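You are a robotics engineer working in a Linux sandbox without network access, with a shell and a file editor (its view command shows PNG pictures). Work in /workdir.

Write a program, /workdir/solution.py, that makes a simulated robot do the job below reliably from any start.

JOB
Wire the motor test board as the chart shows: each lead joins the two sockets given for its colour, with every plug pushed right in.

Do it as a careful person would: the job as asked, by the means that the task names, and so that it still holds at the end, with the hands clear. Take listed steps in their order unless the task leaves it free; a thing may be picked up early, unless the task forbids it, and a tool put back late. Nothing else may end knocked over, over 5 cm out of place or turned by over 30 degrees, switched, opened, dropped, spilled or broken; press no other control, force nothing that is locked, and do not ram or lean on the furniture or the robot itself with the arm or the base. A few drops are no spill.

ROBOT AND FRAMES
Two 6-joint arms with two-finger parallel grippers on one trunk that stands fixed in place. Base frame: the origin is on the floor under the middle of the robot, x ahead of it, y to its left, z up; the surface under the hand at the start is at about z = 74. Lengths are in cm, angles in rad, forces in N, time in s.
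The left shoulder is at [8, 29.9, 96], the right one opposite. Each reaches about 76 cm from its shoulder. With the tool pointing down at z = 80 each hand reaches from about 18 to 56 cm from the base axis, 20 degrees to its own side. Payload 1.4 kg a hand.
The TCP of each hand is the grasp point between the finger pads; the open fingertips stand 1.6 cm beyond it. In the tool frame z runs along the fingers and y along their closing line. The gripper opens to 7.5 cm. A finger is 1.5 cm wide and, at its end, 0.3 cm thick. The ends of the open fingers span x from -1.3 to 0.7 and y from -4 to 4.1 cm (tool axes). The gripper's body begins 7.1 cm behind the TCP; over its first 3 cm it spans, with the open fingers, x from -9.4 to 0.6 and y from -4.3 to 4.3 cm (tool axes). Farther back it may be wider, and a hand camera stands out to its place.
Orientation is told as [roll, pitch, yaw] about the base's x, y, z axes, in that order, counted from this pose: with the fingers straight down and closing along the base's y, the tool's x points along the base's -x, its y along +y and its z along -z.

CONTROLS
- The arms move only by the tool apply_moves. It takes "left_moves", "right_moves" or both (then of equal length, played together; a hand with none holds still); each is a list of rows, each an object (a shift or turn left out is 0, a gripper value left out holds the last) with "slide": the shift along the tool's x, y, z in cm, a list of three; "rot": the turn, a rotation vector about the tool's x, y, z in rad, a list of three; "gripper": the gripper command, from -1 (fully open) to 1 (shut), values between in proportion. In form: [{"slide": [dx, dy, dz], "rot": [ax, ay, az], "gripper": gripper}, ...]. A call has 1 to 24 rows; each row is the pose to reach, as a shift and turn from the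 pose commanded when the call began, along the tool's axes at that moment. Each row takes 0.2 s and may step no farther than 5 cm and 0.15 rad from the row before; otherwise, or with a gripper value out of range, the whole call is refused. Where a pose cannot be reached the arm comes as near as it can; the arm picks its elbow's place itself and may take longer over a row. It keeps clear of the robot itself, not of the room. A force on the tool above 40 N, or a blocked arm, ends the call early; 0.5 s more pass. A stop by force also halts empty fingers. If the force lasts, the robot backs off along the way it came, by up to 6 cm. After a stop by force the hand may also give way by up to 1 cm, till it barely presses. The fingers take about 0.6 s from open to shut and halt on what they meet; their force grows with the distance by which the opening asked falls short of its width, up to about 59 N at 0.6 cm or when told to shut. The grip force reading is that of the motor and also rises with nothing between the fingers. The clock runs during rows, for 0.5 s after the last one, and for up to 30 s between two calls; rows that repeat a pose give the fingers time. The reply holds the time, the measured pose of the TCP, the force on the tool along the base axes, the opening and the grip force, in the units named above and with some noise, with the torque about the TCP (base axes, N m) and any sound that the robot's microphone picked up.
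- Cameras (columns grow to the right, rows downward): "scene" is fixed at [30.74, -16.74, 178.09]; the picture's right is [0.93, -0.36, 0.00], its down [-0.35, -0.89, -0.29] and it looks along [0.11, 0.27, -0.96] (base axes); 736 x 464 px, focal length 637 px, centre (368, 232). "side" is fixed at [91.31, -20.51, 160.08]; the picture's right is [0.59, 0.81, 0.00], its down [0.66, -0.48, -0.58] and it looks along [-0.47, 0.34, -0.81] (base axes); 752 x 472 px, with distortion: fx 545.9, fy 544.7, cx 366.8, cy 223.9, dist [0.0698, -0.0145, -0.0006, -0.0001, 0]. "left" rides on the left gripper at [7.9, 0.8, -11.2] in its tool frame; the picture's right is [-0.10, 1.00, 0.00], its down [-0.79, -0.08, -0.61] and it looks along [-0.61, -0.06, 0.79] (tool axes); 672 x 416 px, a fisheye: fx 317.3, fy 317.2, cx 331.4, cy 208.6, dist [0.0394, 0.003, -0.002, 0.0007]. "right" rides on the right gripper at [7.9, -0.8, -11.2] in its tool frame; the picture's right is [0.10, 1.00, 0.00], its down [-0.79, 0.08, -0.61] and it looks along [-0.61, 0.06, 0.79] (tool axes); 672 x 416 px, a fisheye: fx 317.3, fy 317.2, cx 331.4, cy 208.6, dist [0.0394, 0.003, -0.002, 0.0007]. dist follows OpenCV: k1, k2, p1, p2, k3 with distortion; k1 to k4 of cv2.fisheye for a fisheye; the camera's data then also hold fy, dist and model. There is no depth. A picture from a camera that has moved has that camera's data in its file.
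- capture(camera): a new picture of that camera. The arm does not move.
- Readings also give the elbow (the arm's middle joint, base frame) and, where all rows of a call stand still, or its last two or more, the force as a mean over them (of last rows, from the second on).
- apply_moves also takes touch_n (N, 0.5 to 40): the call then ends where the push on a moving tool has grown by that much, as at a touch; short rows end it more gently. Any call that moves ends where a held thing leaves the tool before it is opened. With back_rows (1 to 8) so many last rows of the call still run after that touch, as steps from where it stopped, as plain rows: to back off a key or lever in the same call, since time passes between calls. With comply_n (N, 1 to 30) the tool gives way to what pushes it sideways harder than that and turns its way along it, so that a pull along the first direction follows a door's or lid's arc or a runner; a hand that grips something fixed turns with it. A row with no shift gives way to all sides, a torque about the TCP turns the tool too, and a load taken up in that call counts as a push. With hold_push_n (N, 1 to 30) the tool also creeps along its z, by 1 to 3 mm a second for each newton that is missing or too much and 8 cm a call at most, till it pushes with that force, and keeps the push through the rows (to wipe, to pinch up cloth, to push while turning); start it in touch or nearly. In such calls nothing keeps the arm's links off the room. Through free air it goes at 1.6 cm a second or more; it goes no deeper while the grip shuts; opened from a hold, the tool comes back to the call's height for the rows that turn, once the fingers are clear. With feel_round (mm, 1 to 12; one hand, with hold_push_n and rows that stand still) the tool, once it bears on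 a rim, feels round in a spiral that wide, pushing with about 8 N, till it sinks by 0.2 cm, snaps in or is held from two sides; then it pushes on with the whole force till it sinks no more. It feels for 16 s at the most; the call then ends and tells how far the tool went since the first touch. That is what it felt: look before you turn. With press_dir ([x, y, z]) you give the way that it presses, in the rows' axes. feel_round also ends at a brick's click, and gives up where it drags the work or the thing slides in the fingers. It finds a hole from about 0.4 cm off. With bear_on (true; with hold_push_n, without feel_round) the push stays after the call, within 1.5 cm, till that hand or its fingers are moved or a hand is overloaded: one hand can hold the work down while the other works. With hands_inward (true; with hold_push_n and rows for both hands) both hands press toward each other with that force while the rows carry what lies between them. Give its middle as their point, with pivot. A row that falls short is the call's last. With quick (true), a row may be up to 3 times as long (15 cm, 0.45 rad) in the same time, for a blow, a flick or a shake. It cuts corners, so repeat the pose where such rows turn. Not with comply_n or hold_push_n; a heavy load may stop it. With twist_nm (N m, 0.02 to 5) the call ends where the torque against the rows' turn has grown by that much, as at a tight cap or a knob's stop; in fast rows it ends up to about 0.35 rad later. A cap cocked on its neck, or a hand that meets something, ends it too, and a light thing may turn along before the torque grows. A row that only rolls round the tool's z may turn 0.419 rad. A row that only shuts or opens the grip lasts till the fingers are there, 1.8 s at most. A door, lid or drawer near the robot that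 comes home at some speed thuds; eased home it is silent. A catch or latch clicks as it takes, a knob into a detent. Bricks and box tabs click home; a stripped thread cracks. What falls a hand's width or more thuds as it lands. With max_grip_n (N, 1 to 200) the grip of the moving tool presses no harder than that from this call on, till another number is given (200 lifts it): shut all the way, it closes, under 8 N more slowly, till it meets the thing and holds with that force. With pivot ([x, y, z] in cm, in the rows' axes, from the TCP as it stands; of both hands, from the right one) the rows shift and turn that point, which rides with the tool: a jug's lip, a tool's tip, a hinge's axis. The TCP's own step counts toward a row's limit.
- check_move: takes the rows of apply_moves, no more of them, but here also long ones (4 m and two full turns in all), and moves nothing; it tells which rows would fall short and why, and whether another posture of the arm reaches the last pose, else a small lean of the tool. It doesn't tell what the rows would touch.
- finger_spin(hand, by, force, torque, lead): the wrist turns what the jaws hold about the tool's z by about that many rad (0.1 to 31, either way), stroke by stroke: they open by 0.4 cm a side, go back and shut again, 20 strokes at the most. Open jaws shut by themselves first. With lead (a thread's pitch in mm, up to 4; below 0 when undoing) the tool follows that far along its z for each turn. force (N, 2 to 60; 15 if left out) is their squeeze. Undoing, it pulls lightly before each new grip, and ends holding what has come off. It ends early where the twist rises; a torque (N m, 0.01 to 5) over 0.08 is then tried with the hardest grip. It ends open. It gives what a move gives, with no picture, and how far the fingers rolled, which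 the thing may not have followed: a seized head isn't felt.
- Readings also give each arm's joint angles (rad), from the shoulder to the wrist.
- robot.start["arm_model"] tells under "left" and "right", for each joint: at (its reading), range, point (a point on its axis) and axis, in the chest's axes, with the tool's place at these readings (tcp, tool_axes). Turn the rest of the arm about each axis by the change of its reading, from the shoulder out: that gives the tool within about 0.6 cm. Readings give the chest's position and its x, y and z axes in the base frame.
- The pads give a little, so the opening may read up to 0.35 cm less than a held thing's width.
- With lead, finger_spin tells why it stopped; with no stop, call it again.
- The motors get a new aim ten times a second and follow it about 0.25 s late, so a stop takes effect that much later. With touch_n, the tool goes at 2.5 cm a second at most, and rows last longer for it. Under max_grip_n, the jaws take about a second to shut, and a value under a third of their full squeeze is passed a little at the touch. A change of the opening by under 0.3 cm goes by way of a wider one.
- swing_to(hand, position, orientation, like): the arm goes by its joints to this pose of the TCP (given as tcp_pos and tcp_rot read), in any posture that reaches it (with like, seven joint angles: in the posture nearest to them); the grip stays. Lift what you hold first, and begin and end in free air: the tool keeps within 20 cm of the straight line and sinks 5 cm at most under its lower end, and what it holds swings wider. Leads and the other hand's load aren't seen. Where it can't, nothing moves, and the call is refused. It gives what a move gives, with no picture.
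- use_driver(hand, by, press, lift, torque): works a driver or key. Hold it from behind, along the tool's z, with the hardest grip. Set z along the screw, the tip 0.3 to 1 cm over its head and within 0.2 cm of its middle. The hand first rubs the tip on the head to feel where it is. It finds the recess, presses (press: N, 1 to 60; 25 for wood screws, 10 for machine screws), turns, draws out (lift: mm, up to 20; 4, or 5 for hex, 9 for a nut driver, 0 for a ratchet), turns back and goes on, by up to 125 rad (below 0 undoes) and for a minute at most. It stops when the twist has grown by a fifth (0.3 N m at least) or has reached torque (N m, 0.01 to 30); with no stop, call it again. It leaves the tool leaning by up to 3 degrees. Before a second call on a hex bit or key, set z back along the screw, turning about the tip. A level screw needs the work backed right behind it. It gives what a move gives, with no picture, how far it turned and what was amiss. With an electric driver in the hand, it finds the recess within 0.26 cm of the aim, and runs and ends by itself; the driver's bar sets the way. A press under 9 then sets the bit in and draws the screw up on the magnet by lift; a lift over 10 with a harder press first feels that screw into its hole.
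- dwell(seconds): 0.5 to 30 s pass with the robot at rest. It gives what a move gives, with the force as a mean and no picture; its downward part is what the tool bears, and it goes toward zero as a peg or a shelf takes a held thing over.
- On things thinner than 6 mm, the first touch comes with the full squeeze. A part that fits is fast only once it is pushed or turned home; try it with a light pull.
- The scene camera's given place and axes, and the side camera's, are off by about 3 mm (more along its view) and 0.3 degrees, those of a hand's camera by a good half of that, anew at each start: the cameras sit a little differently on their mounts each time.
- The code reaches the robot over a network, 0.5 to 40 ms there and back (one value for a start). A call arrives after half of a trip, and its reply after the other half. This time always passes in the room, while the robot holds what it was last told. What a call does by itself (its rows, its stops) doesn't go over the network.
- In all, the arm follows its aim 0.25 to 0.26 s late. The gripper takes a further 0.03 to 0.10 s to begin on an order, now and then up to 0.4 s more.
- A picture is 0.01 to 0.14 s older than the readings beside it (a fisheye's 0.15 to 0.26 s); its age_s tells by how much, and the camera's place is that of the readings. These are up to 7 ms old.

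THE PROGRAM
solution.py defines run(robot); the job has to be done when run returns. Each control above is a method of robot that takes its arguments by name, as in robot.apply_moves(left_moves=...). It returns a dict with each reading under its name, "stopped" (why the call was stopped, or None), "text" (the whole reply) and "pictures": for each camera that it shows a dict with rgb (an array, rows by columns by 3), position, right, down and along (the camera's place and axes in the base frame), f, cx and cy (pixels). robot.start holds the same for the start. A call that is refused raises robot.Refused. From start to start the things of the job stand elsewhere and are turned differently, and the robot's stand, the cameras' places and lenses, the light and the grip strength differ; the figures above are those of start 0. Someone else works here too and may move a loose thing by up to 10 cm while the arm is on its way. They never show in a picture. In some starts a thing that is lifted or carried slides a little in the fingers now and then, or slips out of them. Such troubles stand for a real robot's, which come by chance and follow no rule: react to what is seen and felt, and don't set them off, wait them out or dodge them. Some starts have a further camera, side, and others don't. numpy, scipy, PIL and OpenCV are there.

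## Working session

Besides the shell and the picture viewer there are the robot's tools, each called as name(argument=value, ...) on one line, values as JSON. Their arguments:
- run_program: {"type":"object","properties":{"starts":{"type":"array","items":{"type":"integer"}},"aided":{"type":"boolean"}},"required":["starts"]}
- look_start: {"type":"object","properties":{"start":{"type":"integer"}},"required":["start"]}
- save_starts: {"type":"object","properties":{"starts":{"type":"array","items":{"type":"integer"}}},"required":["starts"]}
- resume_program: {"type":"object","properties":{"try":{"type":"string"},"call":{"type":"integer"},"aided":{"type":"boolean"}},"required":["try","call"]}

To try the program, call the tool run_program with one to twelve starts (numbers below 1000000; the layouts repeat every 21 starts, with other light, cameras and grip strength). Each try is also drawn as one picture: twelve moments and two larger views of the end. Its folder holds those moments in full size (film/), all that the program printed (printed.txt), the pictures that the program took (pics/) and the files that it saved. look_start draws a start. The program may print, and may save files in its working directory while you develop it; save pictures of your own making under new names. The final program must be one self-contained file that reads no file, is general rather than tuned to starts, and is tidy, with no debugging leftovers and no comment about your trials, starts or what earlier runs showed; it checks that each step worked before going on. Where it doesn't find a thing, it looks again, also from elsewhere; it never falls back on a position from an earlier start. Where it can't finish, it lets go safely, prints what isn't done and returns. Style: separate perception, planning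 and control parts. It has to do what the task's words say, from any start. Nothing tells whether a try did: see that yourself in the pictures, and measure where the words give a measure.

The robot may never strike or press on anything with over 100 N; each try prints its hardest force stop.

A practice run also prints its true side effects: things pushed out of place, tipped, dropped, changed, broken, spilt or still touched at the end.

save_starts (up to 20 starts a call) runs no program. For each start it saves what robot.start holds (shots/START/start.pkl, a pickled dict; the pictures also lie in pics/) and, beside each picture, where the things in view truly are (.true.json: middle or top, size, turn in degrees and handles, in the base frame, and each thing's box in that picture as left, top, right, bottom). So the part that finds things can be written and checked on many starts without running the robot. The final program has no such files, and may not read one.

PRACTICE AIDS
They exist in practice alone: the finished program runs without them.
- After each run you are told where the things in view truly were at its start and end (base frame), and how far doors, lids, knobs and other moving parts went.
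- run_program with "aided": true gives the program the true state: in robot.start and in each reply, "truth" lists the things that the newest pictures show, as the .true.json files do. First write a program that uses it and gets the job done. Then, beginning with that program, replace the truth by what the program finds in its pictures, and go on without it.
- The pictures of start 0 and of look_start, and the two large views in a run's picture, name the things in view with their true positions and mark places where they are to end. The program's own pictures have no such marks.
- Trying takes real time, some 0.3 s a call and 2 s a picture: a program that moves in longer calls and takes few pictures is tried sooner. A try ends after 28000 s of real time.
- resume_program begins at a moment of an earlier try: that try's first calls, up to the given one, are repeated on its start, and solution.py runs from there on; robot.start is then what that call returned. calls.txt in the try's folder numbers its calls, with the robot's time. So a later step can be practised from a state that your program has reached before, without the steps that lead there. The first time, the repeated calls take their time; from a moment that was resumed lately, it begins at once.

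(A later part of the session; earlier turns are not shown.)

run_program(starts=[4209,4221,4243,4265,4287,4309,4331,4353,4378,4400,4419,4439])

```text
start 4209: the program ran to its end; ended at 529 s after 363 calls; force stops 0; side effects: none; picture: runs/037_start4209/film.png
truly, at the start (base frame, cm): blue test lead middle [31.1, -11.0, 74.3]; blue plug middle [31.7, 8.0, 74.6], turned -160.0 degrees; blue plug middle [29.9, -30.0, 74.6], turned -173.0 degrees; red test lead middle [26.3, -0.9, 74.3]; red plug middle [22.9, 17.8, 74.6], turned -47.0 degrees; red plug middle [28.3, -19.8, 74.6], turned -139.0 degrees; black test lead middle [37.1, -9.0, 74.3]; black plug middle [33.0, 9.5, 74.6], turned -72.0 degrees; black plug middle [39.2, -27.9, 74.6], turned -94.0 degrees; yellow test lead middle [35.7, 6.6, 74.4]; yellow plug middle [34.1, 25.6, 74.6], turned -64.0 degrees; yellow plug middle [35.9, -12.3, 74.6], turned 80.0 degrees; green test lead middle [43.2, 0.2, 74.3]; green plug middle [43.0, 19.2, 74.6], turned -62.0 degrees; green plug middle [43.1, -18.8, 74.6], turned -92.0 degrees; toggle switch middle [55.5, 1.5, 79.3], turned to -18.0 degrees (shut -18.0, open 18.0)
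truly, at the end (base frame, cm): blue test lead middle [50.1, -13.0, 89.1]; blue plug middle [49.5, -6.0, 79.1], turned 180.0 degrees; blue plug middle [49.5, -19.8, 79.1], turned 0.0 degrees; red test lead middle [51.0, 17.8, 89.2]; red plug middle [49.5, 22.8, 79.1], turned 180.0 degrees; red plug middle [49.5, 13.2, 79.1], turned 10.0 degrees; black test lead middle [49.9, -1.0, 88.4]; black plug middle [49.5, 9.0, 79.1], turned 179.0 degrees; black plug middle [49.5, -10.2, 79.1], turned 0.0 degrees; yellow test lead middle [51.4, 10.9, 88.7]; yellow plug middle [49.5, 18.6, 79.1], turned 180.0 degrees; yellow plug middle [49.5, 3.6, 79.1], turned 0.0 degrees; green test lead middle [50.2, -8.7, 88.9]; green plug middle [49.5, -0.6, 79.1], turned 179.0 degrees; green plug middle [49.5, -15.6, 79.1], turned 1.0 degrees; toggle switch middle [55.5, 1.5, 79.3], turned to -18.0 degrees (shut -18.0, open 18.0)
truly, parts that move: toggle switch turns from -18 (shut) to 18 (open) degrees: -18 at the start, -18 to -18 on the way, -18 at the end; brown mailer left inner wall turns from 90 (shut) to 0 (open) degrees: 0 at the start, 0 to 0 on the way, 0 at the end
Chart: red joins FUSE IN and BATTERY +
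Chart: yellow joins FUSE OUT and SWITCH IN
Chart: green joins SWITCH OUT and METER +
Chart: blue joins MOTOR + and METER -
Chart: black joins BATTERY - and MOTOR -
All five leads are wired.

start 4221: the program ran to its end; ended at 527 s after 369 calls; force stops 0; side effects: none; picture: runs/037_start4221/film.png
truly, at the start (base frame, cm): blue test lead middle [30.0, 13.4, 74.3]; blue plug middle [31.4, 32.3, 74.6], turned -92.0 degrees; blue plug middle [28.5, -5.6, 74.6], turned -152.0 degrees; red test lead middle [33.9, 7.3, 74.3]; red plug middle [33.6, 26.2, 74.6], turned -66.0 degrees; red plug middle [32.8, -11.7, 74.6], turned -111.0 degrees; black test lead middle [37.7, 16.9, 74.3]; black plug middle [35.5, 35.8, 74.6], turned -68.0 degrees; black plug middle [39.0, -2.0, 74.6], turned -84.0 degrees; yellow test lead middle [40.7, 6.6, 74.3]; yellow plug middle [41.3, 25.6, 74.6], turned -89.0 degrees; yellow plug middle [39.7, -12.4, 74.6], turned -101.0 degrees; green test lead middle [45.6, 3.8, 74.3]; green plug middle [45.5, 22.8, 74.6], turned -62.0 degrees; green plug middle [45.4, -15.2, 74.6], turned -92.0 degrees; brown mailer left front ear middle [32.3, -35.9, 74.1], turned to -0.0 degrees (shut 90.0, open 0.0)
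truly, at the end (base frame, cm): blue test lead middle [56.3, -3.2, 88.9]; blue plug middle [54.5, 4.0, 79.1], turned 180.0 degrees; blue plug middle [54.5, -9.8, 79.1], turned -1.0 degrees; red test lead middle [56.7, 27.9, 89.0]; red plug middle [54.5, 32.8, 79.1], turned 179.0 degrees; red plug middle [54.5, 23.2, 79.1], turned 29.0 degrees; black test lead middle [56.1, 9.3, 88.3]; black plug middle [54.5, 19.0, 79.1], turned 180.0 degrees; black plug middle [54.5, -0.2, 79.1], turned -1.0 degrees; yellow test lead middle [57.3, 20.7, 88.3]; yellow plug middle [54.5, 28.6, 79.1], turned 180.0 degrees; yellow plug middle [54.5, 13.6, 79.1], turned 0.0 degrees; green test lead middle [56.6, 1.6, 88.6]; green plug middle [54.5, 9.4, 79.1], turned 180.0 degrees; green plug middle [54.5, -5.6, 79.1], turned 0.0 degrees; toggle switch middle [60.5, 11.5, 79.3], turned to -18.0 degrees (shut -18.0, open 18.0)
truly, parts that move: brown mailer left front ear turns from 90 (shut) to 0 (open) degrees: -0 at the start, -0 to -0 on the way, -0 at the end; toggle switch turns from -18 (shut) to 18 (open) degrees: -18 at the start, -18 to -18 on the way, -18 at the end; brown mailer left inner wall turns from 90 (shut) to 0 (open) degrees: 0 at the start, 0 to 0 on the way, 0 at the end
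Chart: red joins FUSE IN and BATTERY +
Chart: yellow joins FUSE OUT and SWITCH IN
Chart: green joins SWITCH OUT and METER +
Chart: blue joins MOTOR + and METER -
Chart: black joins BATTERY - and MOTOR -
All five leads are wired.

start 4243: the program ran to its end; ended at 520 s after 357 calls; force stops 0; side effects: none; picture: runs/037_start4243/film.png
truly, at the start (base frame, cm): blue test lead middle [38.8, -6.4, 74.3]; blue plug middle [39.5, 12.6, 74.6], turned -90.0 degrees; blue plug middle [38.0, -25.4, 74.6], turned -150.0 degrees; red test lead middle [27.6, -3.4, 74.3]; red plug middle [27.6, 15.6, 74.6], turned -2.0 degrees; red plug middle [27.3, -22.4, 74.6], turned -163.0 degrees; black test lead middle [32.1, 1.1, 74.3]; black plug middle [32.7, 20.1, 74.6], turned -64.0 degrees; black plug middle [31.2, -17.9, 74.6], turned -94.0 degrees; yellow test lead middle [36.9, 3.1, 74.3]; yellow plug middle [37.5, 22.1, 74.6], turned 14.0 degrees; yellow plug middle [36.1, -15.9, 74.6], turned 169.0 degrees; green test lead middle [40.6, 2.1, 74.3]; green plug middle [41.4, 21.1, 74.6], turned -65.0 degrees; green plug middle [39.5, -16.9, 74.6], turned -95.0 degrees; brown mailer left front ear middle [27.3, -45.9, 74.1], turned to -0.0 degrees (shut 90.0, open 0.0)
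truly, at the end (base frame, cm): blue test lead middle [51.3, -13.1, 88.9]; blue plug middle [49.5, -6.0, 79.1], turned -180.0 degrees; blue plug middle [49.5, -19.8, 79.1], turned 0.0 degrees; red test lead middle [50.7, 17.8, 89.3]; red plug middle [49.5, 22.8, 79.1], turned -180.0 degrees; red plug middle [49.5, 13.2, 79.1], turned 1.0 degrees; black test lead middle [50.4, -0.8, 88.4]; black plug middle [49.5, 9.0, 79.1], turned -180.0 degrees; black plug middle [49.5, -10.2, 79.1], turned 0.0 degrees; yellow test lead middle [51.0, 11.0, 88.9]; yellow plug middle [49.5, 18.6, 79.1], turned 180.0 degrees; yellow plug middle [49.5, 3.6, 79.1], turned 0.0 degrees; green test lead middle [52.7, -8.3, 88.1]; green plug middle [49.5, -0.6, 79.1], turned 180.0 degrees; green plug middle [49.5, -15.6, 79.1], turned 0.0 degrees; toggle switch middle [55.5, 1.5, 79.3], turned to -18.0 degrees (shut -18.0, open 18.0)
truly, parts that move: brown mailer left front ear turns from 90 (shut) to 0 (open) degrees: -0 at the start, -0 to -0 on the way, -0 at the end; toggle switch turns from -18 (shut) to 18 (open) degrees: -18 at the start, -18 to -18 on the way, -18 at the end; brown mailer left inner wall turns from 90 (shut) to 0 (open) degrees: 0 at the start, 0 to 0 on the way, 0 at the end
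Chart: red joins FUSE IN and BATTERY +
Chart: yellow joins FUSE OUT and SWITCH IN
Chart: green joins SWITCH OUT and METER +
Chart: blue joins MOTOR + and METER -
Chart: black joins BATTERY - and MOTOR -
All five leads are wired.

start 4265: the program ran to its end; ended at 527 s after 369 calls; force stops 0; side effects: none; picture: runs/037_start4265/film.png
truly, at the start (base frame, cm): blue test lead middle [29.7, 3.1, 74.3]; blue plug middle [27.8, 22.1, 74.6], turned -82.0 degrees; blue plug middle [31.5, -15.8, 74.6], turned -142.0 degrees; red test lead middle [38.7, -7.4, 74.3]; red plug middle [41.2, 11.3, 74.6], turned 41.0 degrees; red plug middle [37.2, -26.2, 74.6], turned 62.0 degrees; black test lead middle [40.2, 3.9, 74.4]; black plug middle [39.8, 22.9, 74.6], turned -56.0 degrees; black plug middle [39.8, -15.1, 74.6], turned -160.0 degrees; yellow test lead middle [43.3, 1.0, 74.3]; yellow plug middle [42.6, 20.0, 74.6], turned 24.0 degrees; yellow plug middle [43.8, -18.0, 74.6], turned 169.0 degrees; green test lead middle [46.4, 0.1, 74.3]; green plug middle [45.8, 19.0, 74.6], turned -60.0 degrees; green plug middle [46.7, -18.9, 74.6], turned -91.0 degrees; brown mailer left inner wall middle [41.3, -38.1, 74.1], turned to 0.0 degrees (shut 90.0, open 0.0)
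truly, at the end (base frame, cm): blue test lead middle [56.0, -13.1, 89.0]; blue plug middle [54.5, -6.0, 79.1], turned -180.0 degrees; blue plug middle [54.5, -19.8, 79.1], turned 0.0 degrees; red test lead middle [55.6, 17.7, 89.3]; red plug middle [54.5, 22.8, 79.1], turned 180.0 degrees; red plug middle [54.5, 13.2, 79.1], turned 3.0 degrees; black test lead middle [55.8, -0.8, 88.3]; black plug middle [54.5, 9.0, 79.1], turned -180.0 degrees; black plug middle [54.5, -10.2, 79.1], turned 0.0 degrees; yellow test lead middle [56.0, 11.0, 88.9]; yellow plug middle [54.5, 18.6, 79.1], turned -180.0 degrees; yellow plug middle [54.5, 3.6, 79.1], turned 0.0 degrees; green test lead middle [57.8, -8.3, 88.0]; green plug middle [54.5, -0.6, 79.1], turned -180.0 degrees; green plug middle [54.5, -15.6, 79.1], turned 0.0 degrees; toggle switch middle [60.5, 1.5, 79.3], turned to -18.0 degrees (shut -18.0, open 18.0)
truly, parts that move: brown mailer left inner wall turns from 90 (shut) to 0 (open) degrees: 0 at the start, 0 to 0 on the way, 0 at the end; toggle switch turns from -18 (shut) to 18 (open) degrees: -18 at the start, -18 to -18 on the way, -18 at the end
Chart: red joins FUSE IN and BATTERY +
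Chart: yellow joins FUSE OUT and SWITCH IN
Chart: green joins SWITCH OUT and METER +
Chart: blue joins MOTOR + and METER -
Chart: black joins BATTERY - and MOTOR -
All five leads are wired.

start 4287: the program ran to its end; ended at 550 s after 382 calls; force stops 0; side effects: none; picture: runs/037_start4287/film.png
truly, at the start (base frame, cm): blue test lead middle [35.4, -13.1, 74.3]; blue plug middle [30.8, 5.3, 74.6], turned 119.0 degrees; blue plug middle [42.3, -30.6, 74.6], turned -42.0 degrees; red test lead middle [45.7, -15.8, 74.3]; red plug middle [45.0, 3.2, 74.6], turned 49.0 degrees; red plug middle [47.6, -34.6, 74.6], turned 65.0 degrees; black test lead middle [36.1, -14.5, 74.4]; black plug middle [37.4, 4.3, 74.6], turned -133.0 degrees; black plug middle [38.5, -33.2, 74.6], turned -169.0 degrees; yellow test lead middle [41.6, -4.1, 74.3]; yellow plug middle [42.2, 14.9, 74.6], turned -72.0 degrees; yellow plug middle [40.5, -23.1, 74.6], turned -115.0 degrees; green test lead middle [47.5, -5.7, 74.3]; green plug middle [47.2, 13.3, 74.6], turned -80.0 degrees; green plug middle [48.5, -24.7, 74.6], turned -76.0 degrees; toggle switch middle [60.5, -3.5, 79.3], turned to -18.0 degrees (shut -18.0, open 18.0)
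truly, at the end (base frame, cm): blue test lead middle [55.5, -18.2, 89.1]; blue plug middle [54.5, -11.0, 79.1], turned 179.0 degrees; blue plug middle [54.5, -24.8, 79.1], turned 0.0 degrees; red test lead middle [56.1, 11.8, 89.1]; red plug middle [54.5, 17.8, 79.1], turned -180.0 degrees; red plug middle [54.5, 8.2, 79.1], turned 1.0 degrees; black test lead middle [55.2, -5.9, 88.4]; black plug middle [54.5, 4.0, 79.1], turned -180.0 degrees; black plug middle [54.5, -15.2, 79.1], turned 1.0 degrees; yellow test lead middle [55.7, 6.0, 88.9]; yellow plug middle [54.5, 13.6, 79.1], turned 180.0 degrees; yellow plug middle [54.5, -1.4, 79.1], turned 0.0 degrees; green test lead middle [55.7, -13.6, 88.9]; green plug middle [54.5, -5.6, 79.1], turned 180.0 degrees; green plug middle [54.5, -20.6, 79.1], turned 0.0 degrees; toggle switch middle [60.5, -3.5, 79.3], turned to -18.0 degrees (shut -18.0, open 18.0)
truly, parts that move: toggle switch turns from -18 (shut) to 18 (open) degrees: -18 at the start, -18 to -18 on the way, -18 at the end; brown mailer left inner wall turns from 90 (shut) to 0 (open) degrees: 0 at the start, 0 to 0 on the way, 0 at the end
Chart: red joins FUSE IN and BATTERY +
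Chart: yellow joins FUSE OUT and SWITCH IN
Chart: green joins SWITCH OUT and METER +
Chart: blue joins MOTOR + and METER -
Chart: black joins BATTERY - and MOTOR -
All five leads are wired.

start 4309: the program ran to its end; ended at 516 s after 363 calls; force stops 0; side effects: none; picture: runs/037_start4309/film.png
truly, at the start (base frame, cm): blue test lead middle [23.1, -2.0, 74.3]; blue plug middle [23.1, 17.0, 74.6], turned -88.0 degrees; blue plug middle [22.9, -21.0, 74.6], turned -148.0 degrees; red test lead middle [29.4, 3.4, 74.3]; red plug middle [27.7, 22.3, 74.6], turned 3.0 degrees; red plug middle [30.9, -15.5, 74.6], turned -157.0 degrees; black test lead middle [35.2, -4.9, 74.3]; black plug middle [35.4, 14.1, 74.6], turned -63.0 degrees; black plug middle [34.8, -23.9, 74.6], turned -93.0 degrees; yellow test lead middle [39.9, -3.4, 74.3]; yellow plug middle [40.1, 15.6, 74.6], turned 18.0 degrees; yellow plug middle [39.5, -22.4, 74.6], turned 167.0 degrees; green test lead middle [43.1, 6.3, 74.3]; green plug middle [43.2, 25.3, 74.6], turned -62.0 degrees; green plug middle [42.7, -12.7, 74.6], turned -93.0 degrees; toggle switch middle [55.5, 6.5, 79.3], turned to -18.0 degrees (shut -18.0, open 18.0)
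truly, at the end (base frame, cm): blue test lead middle [50.4, -7.9, 89.1]; blue plug middle [49.5, -1.0, 79.1], turned 179.0 degrees; blue plug middle [49.5, -14.8, 79.1], turned -1.0 degrees; red test lead middle [50.7, 22.8, 89.3]; red plug middle [49.5, 27.8, 79.1], turned 179.0 degrees; red plug middle [49.5, 18.2, 79.1], turned 10.0 degrees; black test lead middle [50.4, 4.3, 88.4]; black plug middle [49.5, 14.0, 79.1], turned 179.0 degrees; black plug middle [49.5, -5.2, 79.1], turned 0.0 degrees; yellow test lead middle [51.1, 16.0, 88.8]; yellow plug middle [49.5, 23.6, 79.1], turned 179.0 degrees; yellow plug middle [49.5, 8.6, 79.1], turned 0.0 degrees; green test lead middle [50.6, -3.5, 88.9]; green plug middle [49.5, 4.4, 79.1], turned 180.0 degrees; green plug middle [49.5, -10.6, 79.1], turned -1.0 degrees; toggle switch middle [55.5, 6.5, 79.3], turned to -18.0 degrees (shut -18.0, open 18.0)
truly, parts that move: toggle switch turns from -18 (shut) to 18 (open) degrees: -18 at the start, -18 to -18 on the way, -18 at the end; brown mailer left inner wall turns from 90 (shut) to 0 (open) degrees: 0 at the start, 0 to 0 on the way, 0 at the end
Chart: red joins FUSE IN and BATTERY +
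Chart: yellow joins FUSE OUT and SWITCH IN
Chart: green joins SWITCH OUT and METER +
Chart: blue joins MOTOR + and METER -
Chart: black joins BATTERY - and MOTOR -
All five leads are wired.

start 4331: the program ran to its end; ended at 523 s after 359 calls; force stops 0; side effects: none; picture: runs/037_start4331/film.png
truly, at the start (base frame, cm): blue test lead middle [32.4, -8.1, 74.4]; blue plug middle [28.5, 10.4, 74.6], turned -121.0 degrees; blue plug middle [35.1, -26.9, 74.6], turned -50.0 degrees; red test lead middle [32.1, 0.0, 74.3]; red plug middle [28.8, 18.2, 74.6], turned 39.0 degrees; red plug middle [30.8, -18.8, 74.6], turned -72.0 degrees; black test lead middle [37.4, 2.0, 74.3]; black plug middle [37.3, 21.0, 74.6], turned -62.0 degrees; black plug middle [37.3, -17.0, 74.6], turned -92.0 degrees; yellow test lead middle [41.5, -1.6, 74.3]; yellow plug middle [41.8, 17.4, 74.6], turned 18.0 degrees; yellow plug middle [40.9, -20.6, 74.6], turned 167.0 degrees; green test lead middle [46.6, -6.2, 74.3]; green plug middle [47.6, 12.8, 74.6], turned -65.0 degrees; green plug middle [45.4, -25.2, 74.6], turned -95.0 degrees; brown mailer left inner wall middle [41.3, -38.1, 74.1], turned to 0.0 degrees (shut 90.0, open 0.0)
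truly, at the end (base frame, cm): blue test lead middle [56.0, -13.1, 89.0]; blue plug middle [54.5, -6.0, 79.1], turned 179.0 degrees; blue plug middle [54.5, -19.8, 79.1], turned 0.0 degrees; red test lead middle [55.8, 17.6, 89.2]; red plug middle [54.5, 22.8, 79.1], turned 180.0 degrees; red plug middle [54.5, 13.2, 79.1], turned 0.0 degrees; black test lead middle [55.9, -0.7, 88.3]; black plug middle [54.5, 9.0, 79.1], turned 180.0 degrees; black plug middle [54.5, -10.2, 79.1], turned 0.0 degrees; yellow test lead middle [56.2, 11.0, 88.8]; yellow plug middle [54.5, 18.6, 79.1], turned 180.0 degrees; yellow plug middle [54.5, 3.6, 79.1], turned 0.0 degrees; green test lead middle [57.9, -8.2, 88.0]; green plug middle [54.5, -0.6, 79.1], turned 179.0 degrees; green plug middle [54.5, -15.6, 79.1], turned 0.0 degrees; toggle switch middle [60.5, 1.5, 79.3], turned to -18.0 degrees (shut -18.0, open 18.0)
truly, parts that move: brown mailer left inner wall turns from 90 (shut) to 0 (open) degrees: 0 at the start, 0 to 0 on the way, 0 at the end; toggle switch turns from -18 (shut) to 18 (open) degrees: -18 at the start, -18 to -18 on the way, -18 at the end
Chart: red joins FUSE IN and BATTERY +
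Chart: yellow joins FUSE OUT and SWITCH IN
Chart: green joins SWITCH OUT and METER +
Chart: blue joins MOTOR + and METER -
Chart: black joins BATTERY - and MOTOR -
All five leads are wired.

start 4353: the program ran to its end; ended at 524 s after 365 calls; force stops 0; side effects: none; picture: runs/037_start4353/film.png
truly, at the start (base frame, cm): blue test lead middle [28.1, -14.8, 74.4]; blue plug middle [24.1, 3.7, 74.6], turned 99.0 degrees; blue plug middle [35.2, -32.3, 74.6], turned -82.0 degrees; red test lead middle [26.4, -11.6, 74.3]; red plug middle [28.4, 7.3, 74.6], turned -7.0 degrees; red plug middle [24.4, -30.4, 74.6], turned -40.0 degrees; black test lead middle [30.7, -11.0, 74.4]; black plug middle [32.1, 8.0, 74.6], turned -98.0 degrees; black plug middle [27.0, -29.5, 74.6], turned 73.0 degrees; yellow test lead middle [34.4, 0.5, 74.3]; yellow plug middle [32.0, 19.3, 74.6], turned 22.0 degrees; yellow plug middle [36.3, -18.4, 74.6], turned 108.0 degrees; green test lead middle [38.2, -0.1, 74.3]; green plug middle [35.6, 18.7, 74.6], turned -54.0 degrees; green plug middle [40.5, -19.0, 74.6], turned -85.0 degrees; toggle switch middle [55.5, -3.5, 79.3], turned to -18.0 degrees (shut -18.0, open 18.0)
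truly, at the end (base frame, cm): blue test lead middle [50.3, -18.5, 89.1]; blue plug middle [49.5, -11.0, 79.1], turned 179.0 degrees; blue plug middle [49.5, -24.8, 79.1], turned 0.0 degrees; red test lead middle [50.6, 12.8, 89.3]; red plug middle [49.5, 17.8, 79.1], turned 180.0 degrees; red plug middle [49.5, 8.2, 79.1], turned 0.0 degrees; black test lead middle [50.5, -5.7, 88.4]; black plug middle [49.5, 4.0, 79.1], turned 179.0 degrees; black plug middle [49.5, -15.2, 79.1], turned 0.0 degrees; yellow test lead middle [51.0, 5.9, 88.9]; yellow plug middle [49.5, 13.6, 79.1], turned 180.0 degrees; yellow plug middle [49.5, -1.4, 79.1], turned 0.0 degrees; green test lead middle [51.0, -13.4, 88.8]; green plug middle [49.5, -5.6, 79.1], turned 179.0 degrees; green plug middle [49.5, -20.6, 79.1], turned 0.0 degrees; toggle switch middle [55.5, -3.5, 79.3], turned to -18.0 degrees (shut -18.0, open 18.0)
truly, parts that move: toggle switch turns from -18 (shut) to 18 (open) degrees: -18 at the start, -18 to -18 on the way, -18 at the end; brown mailer left inner wall turns from 90 (shut) to 0 (open) degrees: 0 at the start, 0 to 0 on the way, 0 at the end
Chart: red joins FUSE IN and BATTERY +
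Chart: yellow joins FUSE OUT and SWITCH IN
Chart: green joins SWITCH OUT and METER +
Chart: blue joins MOTOR + and METER -
Chart: black joins BATTERY - and MOTOR -
All five leads are wired.

start 4378: the program ran to its end; ended at 520 s after 360 calls; force stops 0; side effects: none; picture: runs/037_start4378/film.png
truly, at the start (base frame, cm): blue test lead middle [29.1, 12.4, 74.3]; blue plug middle [30.3, 31.4, 74.6], turned -92.0 degrees; blue plug middle [27.8, -6.5, 74.6], turned -152.0 degrees; red test lead middle [36.3, 1.6, 74.3]; red plug middle [35.9, 20.6, 74.6], turned -1.0 degrees; red plug middle [36.4, -17.4, 74.6], turned -161.0 degrees; black test lead middle [45.7, 0.3, 74.3]; black plug middle [45.3, 19.3, 74.6], turned -61.0 degrees; black plug middle [45.8, -18.7, 74.6], turned -91.0 degrees; yellow test lead middle [43.3, 9.0, 74.3]; yellow plug middle [42.7, 28.0, 74.6], turned 17.0 degrees; yellow plug middle [43.5, -10.0, 74.6], turned 172.0 degrees; green test lead middle [47.9, 11.0, 74.3]; green plug middle [47.4, 30.0, 74.6], turned -61.0 degrees; green plug middle [48.1, -8.0, 74.6], turned -91.0 degrees; brown mailer left front ear middle [32.3, -35.9, 74.1], turned to -0.0 degrees (shut 90.0, open 0.0)
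truly, at the end (base frame, cm): blue test lead middle [55.8, -3.1, 89.1]; blue plug middle [54.5, 4.0, 79.1], turned 180.0 degrees; blue plug middle [54.5, -9.8, 79.1], turned -1.0 degrees; red test lead middle [56.2, 28.0, 89.2]; red plug middle [54.5, 32.8, 79.1], turned 179.0 degrees; red plug middle [54.5, 23.2, 79.1], turned 30.0 degrees; black test lead middle [56.6, 9.3, 88.1]; black plug middle [54.5, 19.0, 79.1], turned 180.0 degrees; black plug middle [54.5, -0.2, 79.1], turned 0.0 degrees; yellow test lead middle [56.6, 20.8, 88.7]; yellow plug middle [54.5, 28.6, 79.1], turned 179.0 degrees; yellow plug middle [54.5, 13.6, 79.1], turned 1.0 degrees; green test lead middle [55.9, 1.6, 88.8]; green plug middle [54.5, 9.4, 79.1], turned 180.0 degrees; green plug middle [54.5, -5.6, 79.1], turned 0.0 degrees; toggle switch middle [60.5, 11.5, 79.3], turned to -18.0 degrees (shut -18.0, open 18.0)
truly, parts that move: brown mailer left front ear turns from 90 (shut) to 0 (open) degrees: -0 at the start, -0 to -0 on the way, -0 at the end; toggle switch turns from -18 (shut) to 18 (open) degrees: -18 at the start, -18 to -18 on the way, -18 at the end; brown mailer left inner wall turns from 90 (shut) to 0 (open) degrees: 0 at the start, 0 to 0 on the way, 0 at the end
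Chart: red joins FUSE IN and BATTERY +
Chart: yellow joins FUSE OUT and SWITCH IN
Chart: green joins SWITCH OUT and METER +
Chart: blue joins MOTOR + and METER -
Chart: black joins BATTERY - and MOTOR -
All five leads are wired.

start 4400: the program ran to its end; ended at 630 s after 410 calls; force stops 0; side effects: none; picture: runs/037_start4400/film.png
truly, at the start (base frame, cm): blue test lead middle [19.5, 3.6, 74.3]; blue plug middle [19.3, 22.6, 74.6], turned -161.0 degrees; blue plug middle [19.5, -15.4, 74.6], turned -117.0 degrees; red test lead middle [29.8, 2.7, 74.4]; red plug middle [21.4, 19.5, 74.6], turned 123.0 degrees; red plug middle [34.6, -15.6, 74.6], turned 13.0 degrees; black test lead middle [26.8, 14.4, 74.3]; black plug middle [24.7, 33.3, 74.6], turned 76.0 degrees; black plug middle [28.5, -4.5, 74.6], turned 95.0 degrees; yellow test lead middle [31.1, 4.8, 74.4]; yellow plug middle [30.7, 23.7, 74.6], turned 24.0 degrees; yellow plug middle [30.6, -14.1, 74.6], turned -176.0 degrees; green test lead middle [37.8, 14.0, 74.3]; green plug middle [38.0, 33.0, 74.6], turned -63.0 degrees; green plug middle [37.3, -5.0, 74.6], turned -93.0 degrees; toggle switch middle [50.5, 11.5, 79.3], turned to -18.0 degrees (shut -18.0, open 18.0)
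truly, at the end (base frame, cm): blue test lead middle [45.6, -3.0, 89.1]; blue plug middle [44.5, 4.0, 79.1], turned 179.0 degrees; blue plug middle [44.5, -9.8, 79.1], turned 0.0 degrees; red test lead middle [46.4, 28.1, 89.0]; red plug middle [44.5, 32.8, 79.1], turned 179.0 degrees; red plug middle [44.5, 23.2, 79.1], turned 21.0 degrees; black test lead middle [45.5, 9.3, 88.4]; black plug middle [44.5, 19.0, 79.1], turned -180.0 degrees; black plug middle [44.5, -0.2, 79.1], turned 1.0 degrees; yellow test lead middle [47.0, 21.1, 88.5]; yellow plug middle [44.5, 28.6, 79.1], turned -180.0 degrees; yellow plug middle [44.5, 13.6, 79.1], turned 10.0 degrees; green test lead middle [45.7, 1.5, 88.9]; green plug middle [44.5, 9.4, 79.1], turned 179.0 degrees; green plug middle [44.5, -5.6, 79.1], turned 0.0 degrees; toggle switch middle [50.5, 11.5, 79.3], turned to -18.0 degrees (shut -18.0, open 18.0)
truly, parts that move: toggle switch turns from -18 (shut) to 18 (open) degrees: -18 at the start, -18 to -18 on the way, -18 at the end; brown mailer left inner wall turns from 90 (shut) to 0 (open) degrees: 0 at the start, 0 to 0 on the way, 0 at the end
Chart: red joins FUSE IN and BATTERY +
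Chart: yellow joins FUSE OUT and SWITCH IN
Chart: green joins SWITCH OUT and METER +
Chart: blue joins MOTOR + and METER -
Chart: black joins BATTERY - and MOTOR -
Setback: the left hand has no room to take the blue plug
All five leads are wired.

start 4419: the program ran to its end; ended at 578 s after 408 calls; force stops 0; side effects: none; picture: runs/037_start4419/film.png
truly, at the start (base frame, cm): blue test lead middle [31.1, -11.0, 74.3]; blue plug middle [31.7, 8.0, 74.6], turned -160.0 degrees; blue plug middle [29.9, -30.0, 74.6], turned -173.0 degrees; red test lead middle [26.3, -0.9, 74.3]; red plug middle [22.9, 17.8, 74.6], turned -47.0 degrees; red plug middle [28.3, -19.8, 74.6], turned -139.0 degrees; black test lead middle [37.1, -9.0, 74.3]; black plug middle [33.0, 9.5, 74.6], turned -72.0 degrees; black plug middle [39.2, -27.9, 74.6], turned -94.0 degrees; yellow test lead middle [35.7, 6.6, 74.4]; yellow plug middle [34.1, 25.6, 74.6], turned -64.0 degrees; yellow plug middle [35.9, -12.3, 74.6], turned 80.0 degrees; green test lead middle [43.2, 0.2, 74.3]; green plug middle [43.0, 19.2, 74.6], turned -62.0 degrees; green plug middle [43.1, -18.8, 74.6], turned -92.0 degrees; toggle switch middle [55.5, 1.5, 79.3], turned to -18.0 degrees (shut -18.0, open 18.0)
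truly, at the end (base frame, cm): blue test lead middle [50.2, -13.0, 89.1]; blue plug middle [49.5, -6.0, 79.1], turned 180.0 degrees; blue plug middle [49.5, -19.8, 79.1], turned 0.0 degrees; red test lead middle [51.0, 17.8, 89.2]; red plug middle [49.5, 22.8, 79.1], turned 179.0 degrees; red plug middle [49.5, 13.2, 79.1], turned 10.0 degrees; black test lead middle [50.0, -1.1, 88.4]; black plug middle [49.5, 9.0, 79.1], turned -171.0 degrees; black plug middle [49.5, -10.2, 79.1], turned 0.0 degrees; yellow test lead middle [51.4, 10.9, 88.7]; yellow plug middle [49.5, 18.6, 79.1], turned 180.0 degrees; yellow plug middle [49.5, 3.6, 79.1], turned 1.0 degrees; green test lead middle [50.4, -8.4, 88.9]; green plug middle [49.5, -0.6, 79.1], turned 179.0 degrees; green plug middle [49.5, -15.6, 79.1], turned 0.0 degrees; toggle switch middle [55.5, 1.5, 79.3], turned to -18.0 degrees (shut -18.0, open 18.0)
truly, parts that move: toggle switch turns from -18 (shut) to 18 (open) degrees: -18 at the start, -18 to -18 on the way, -18 at the end; brown mailer left inner wall turns from 90 (shut) to 0 (open) degrees: 0 at the start, 0 to 0 on the way, 0 at the end
Chart: red joins FUSE IN and BATTERY +
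Chart: yellow joins FUSE OUT and SWITCH IN
Chart: green joins SWITCH OUT and METER +
Chart: blue joins MOTOR + and METER -
Chart: black joins BATTERY - and MOTOR -
All five leads are wired.

start 4439: the program ran to its end; ended at 567 s after 386 calls; force stops 0; side effects: none; picture: runs/037_start4439/film.png
truly, at the start (base frame, cm): blue test lead middle [19.0, 8.5, 74.3]; blue plug middle [18.2, 27.5, 74.6], turned -86.0 degrees; blue plug middle [19.6, -10.5, 74.6], turned -146.0 degrees; red test lead middle [23.3, 5.9, 74.3]; red plug middle [23.7, 24.9, 74.6], turned -3.0 degrees; red plug middle [22.8, -13.0, 74.6], turned -164.0 degrees; black test lead middle [28.9, 10.9, 74.4]; black plug middle [27.5, 29.8, 74.6], turned 8.0 degrees; black plug middle [32.2, -7.7, 74.6], turned 108.0 degrees; yellow test lead middle [30.6, 1.4, 74.3]; yellow plug middle [33.3, 20.2, 74.6], turned 81.0 degrees; yellow plug middle [27.8, -17.3, 74.6], turned 147.0 degrees; green test lead middle [33.1, 10.1, 74.3]; green plug middle [31.0, 29.0, 74.6], turned 71.0 degrees; green plug middle [35.0, -8.8, 74.6], turned -42.0 degrees; toggle switch middle [50.5, 6.5, 79.3], turned to -18.0 degrees (shut -18.0, open 18.0)
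truly, at the end (base frame, cm): blue test lead middle [45.5, -8.1, 89.1]; blue plug middle [44.5, -1.0, 79.1], turned 180.0 degrees; blue plug middle [44.5, -14.8, 79.1], turned 0.0 degrees; red test lead middle [45.4, 22.9, 89.3]; red plug middle [44.5, 27.8, 79.1], turned 179.0 degrees; red plug middle [44.5, 18.2, 79.1], turned 20.0 degrees; black test lead middle [45.6, 4.1, 88.3]; black plug middle [44.5, 14.0, 79.1], turned 180.0 degrees; black plug middle [44.5, -5.2, 79.1], turned 0.0 degrees; yellow test lead middle [45.8, 16.0, 88.9]; yellow plug middle [44.5, 23.6, 79.1], turned 179.0 degrees; yellow plug middle [44.5, 8.6, 79.1], turned 0.0 degrees; green test lead middle [45.4, -3.3, 88.9]; green plug middle [44.5, 4.4, 79.1], turned 179.0 degrees; green plug middle [44.5, -10.6, 79.1], turned 0.0 degrees; toggle switch middle [50.5, 6.5, 79.3], turned to -18.0 degrees (shut -18.0, open 18.0)
truly, parts that move: toggle switch turns from -18 (shut) to 18 (open) degrees: -18 at the start, -18 to -18 on the way, -18 at the end; brown mailer left inner wall turns from 90 (shut) to 0 (open) degrees: 0 at the start, 0 to 0 on the way, 0 at the end
Chart: red joins FUSE IN and BATTERY +
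Chart: yellow joins FUSE OUT and SWITCH IN
Chart: green joins SWITCH OUT and METER +
Chart: blue joins MOTOR + and METER -
Chart: black joins BATTERY - and MOTOR -
All five leads are wired.
```

```bash
cd /workdir; md5sum solution.py old/final_v3.py runs/037_start*/solution.py | awk '{print $1}' | sort | uniq -c; python3 unused.py; grep -n -i "truth\|pickle\|json\|debug\|\btrial run\|start [0-9]" solution.py; grep -H -v "^Chart" runs/037_start*/printed.txt | sed 's/runs.037_//; s/.printed.txt//'
```

```text
     14 9d21d25a3040387c3f63d602eb0f3cbb
undefined set()
long []
[]
start4209:All five leads are wired.
start4221:All five leads are wired.
start4243:All five leads are wired.
start4265:All five leads are wired.
start4287:All five leads are wired.
start4309:All five leads are wired.
start4331:All five leads are wired.
start4353:All five leads are wired.
start4378:All five leads are wired.
start4400:Setback: the left hand has no room to take the blue plug
start4400:All five leads are wired.
start4419:All five leads are wired.
start4439:All five leads are wired.
```

View /workdir/runs/037_start4400/film.png

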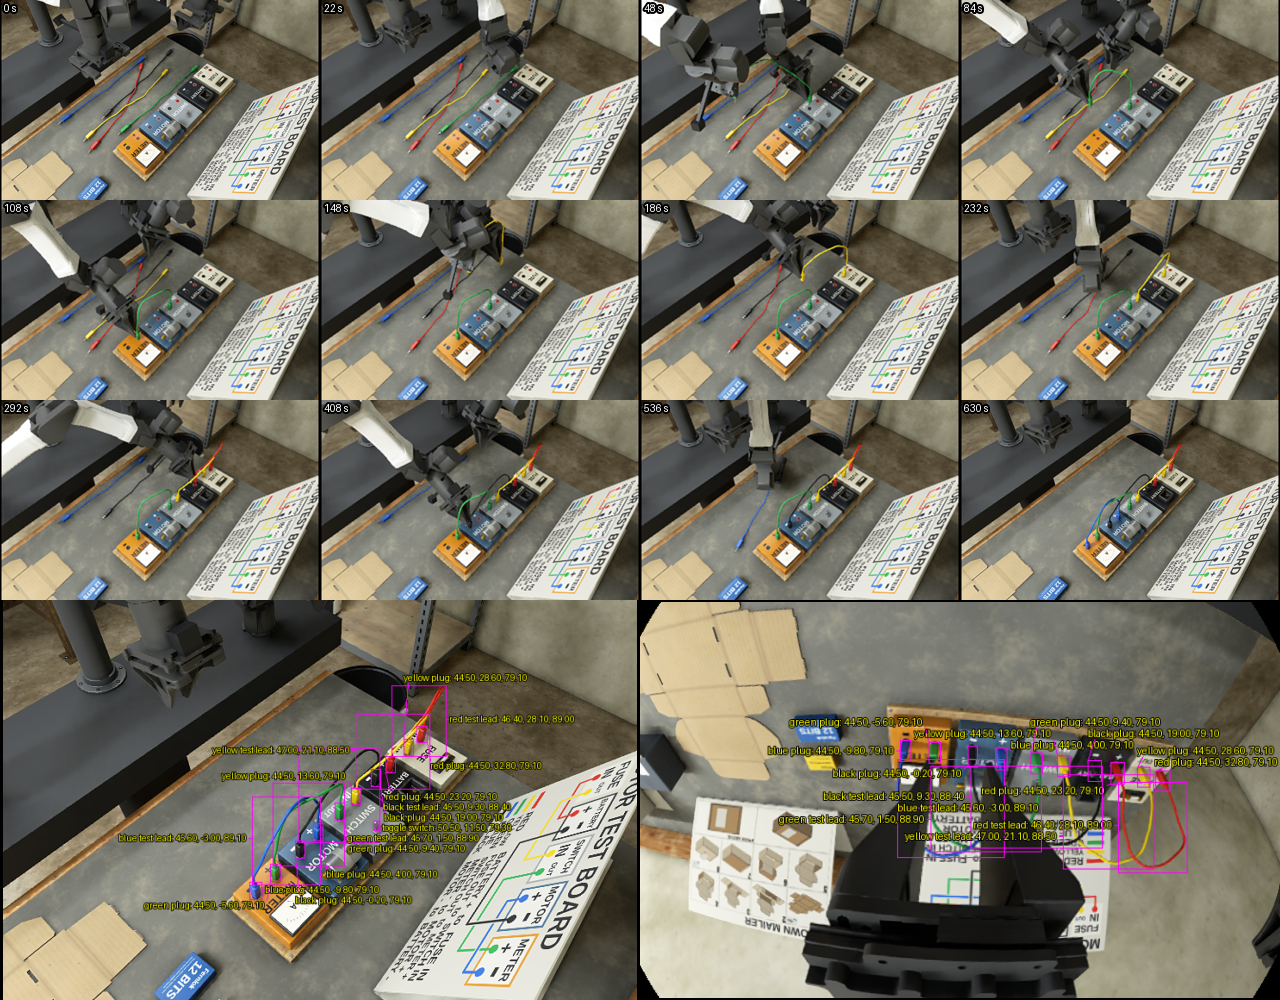

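```bash
cd /workdir && md5sum solution.py old/final_v3.py && python -m py_compile solution.py && wc -l solution.py && ls -d runs/037_* && for d in runs/037_*; do echo "== $d"; md5sum $d/solution.py 2>/dev/null; tail -n 4 $d/printed.txt; done; grep -nE "open\(|pickle|truth|imwrite|\.save\(|np\.load" solution.py
```

```text
9d21d25a3040387c3f63d602eb0f3cbb  solution.py
9d21d25a3040387c3f63d602eb0f3cbb  old/final_v3.py
2161 solution.py
runs/037_start4209
runs/037_start4221
runs/037_start4243
runs/037_start4265
runs/037_start4287
runs/037_start4309
runs/037_start4331
runs/037_start4353
runs/037_start4378
runs/037_start4400
runs/037_start4419
runs/037_start4439
== runs/037_start4209
9d21d25a3040387c3f63d602eb0f3cbb  runs/037_start4209/solution.py
Chart: green joins SWITCH OUT and METER +
Chart: blue joins MOTOR + and METER -
Chart: black joins BATTERY - and MOTOR -
All five leads are wired.
== runs/037_start4221
9d21d25a3040387c3f63d602eb0f3cbb  runs/037_start4221/solution.py
Chart: green joins SWITCH OUT and METER +
Chart: blue joins MOTOR + and METER -
Chart: black joins BATTERY - and MOTOR -
All five leads are wired.
== runs/037_start4243
9d21d25a3040387c3f63d602eb0f3cbb  runs/037_start4243/solution.py
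Chart: green joins SWITCH OUT and METER +
Chart: blue joins MOTOR + and METER -
Chart: black joins BATTERY - and MOTOR -
All five leads are wired.
== runs/037_start4265
9d21d25a3040387c3f63d602eb0f3cbb  runs/037_start4265/solution.py
Chart: green joins SWITCH OUT and METER +
Chart: blue joins MOTOR + and METER -
Chart: black joins BATTERY - and MOTOR -
All five leads are wired.
== runs/037_start4287
9d21d25a3040387c3f63d602eb0f3cbb  runs/037_start4287/solution.py
Chart: green joins SWITCH OUT and METER +
Chart: blue joins MOTOR + and METER -
Chart: black joins BATTERY - and MOTOR -
All five leads are wired.
== runs/037_start4309
9d21d25a3040387c3f63d602eb0f3cbb  runs/037_start4309/solution.py
Chart: green joins SWITCH OUT and METER +
Chart: blue joins MOTOR + and METER -
Chart: black joins BATTERY - and MOTOR -
All five leads are wired.
== runs/037_start4331
9d21d25a3040387c3f63d602eb0f3cbb  runs/037_start4331/solution.py
Chart: green joins SWITCH OUT and METER +
Chart: blue joins MOTOR + and METER -
Chart: black joins BATTERY - and MOTOR -
All five leads are wired.
== runs/037_start4353
9d21d25a3040387c3f63d602eb0f3cbb  runs/037_start4353/solution.py
Chart: green joins SWITCH OUT and METER +
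Chart: blue joins MOTOR + and METER -
Chart: black joins BATTERY - and MOTOR -
All five leads are wired.
== runs/037_start4378
9d21d25a3040387c3f63d602eb0f3cbb  runs/037_start4378/solution.py
Chart: green joins SWITCH OUT and METER +
Chart: blue joins MOTOR + and METER -
Chart: black joins BATTERY - and MOTOR -
All five leads are wired.
== runs/037_start4400
9d21d25a3040387c3f63d602eb0f3cbb  runs/037_start4400/solution.py
Chart: blue joins MOTOR + and METER -
Chart: black joins BATTERY - and MOTOR -
Setback: the left hand has no room to take the blue plug
All five leads are wired.
== runs/037_start4419
9d21d25a3040387c3f63d602eb0f3cbb  runs/037_start4419/solution.py
Chart: green joins SWITCH OUT and METER +
Chart: blue joins MOTOR + and METER -
Chart: black joins BATTERY - and MOTOR -
All five leads are wired.
== runs/037_start4439
9d21d25a3040387c3f63d602eb0f3cbb  runs/037_start4439/solution.py
Chart: green joins SWITCH OUT and METER +
Chart: blue joins MOTOR + and METER -
Chart: black joins BATTERY - and MOTOR -
All five leads are wired.
```

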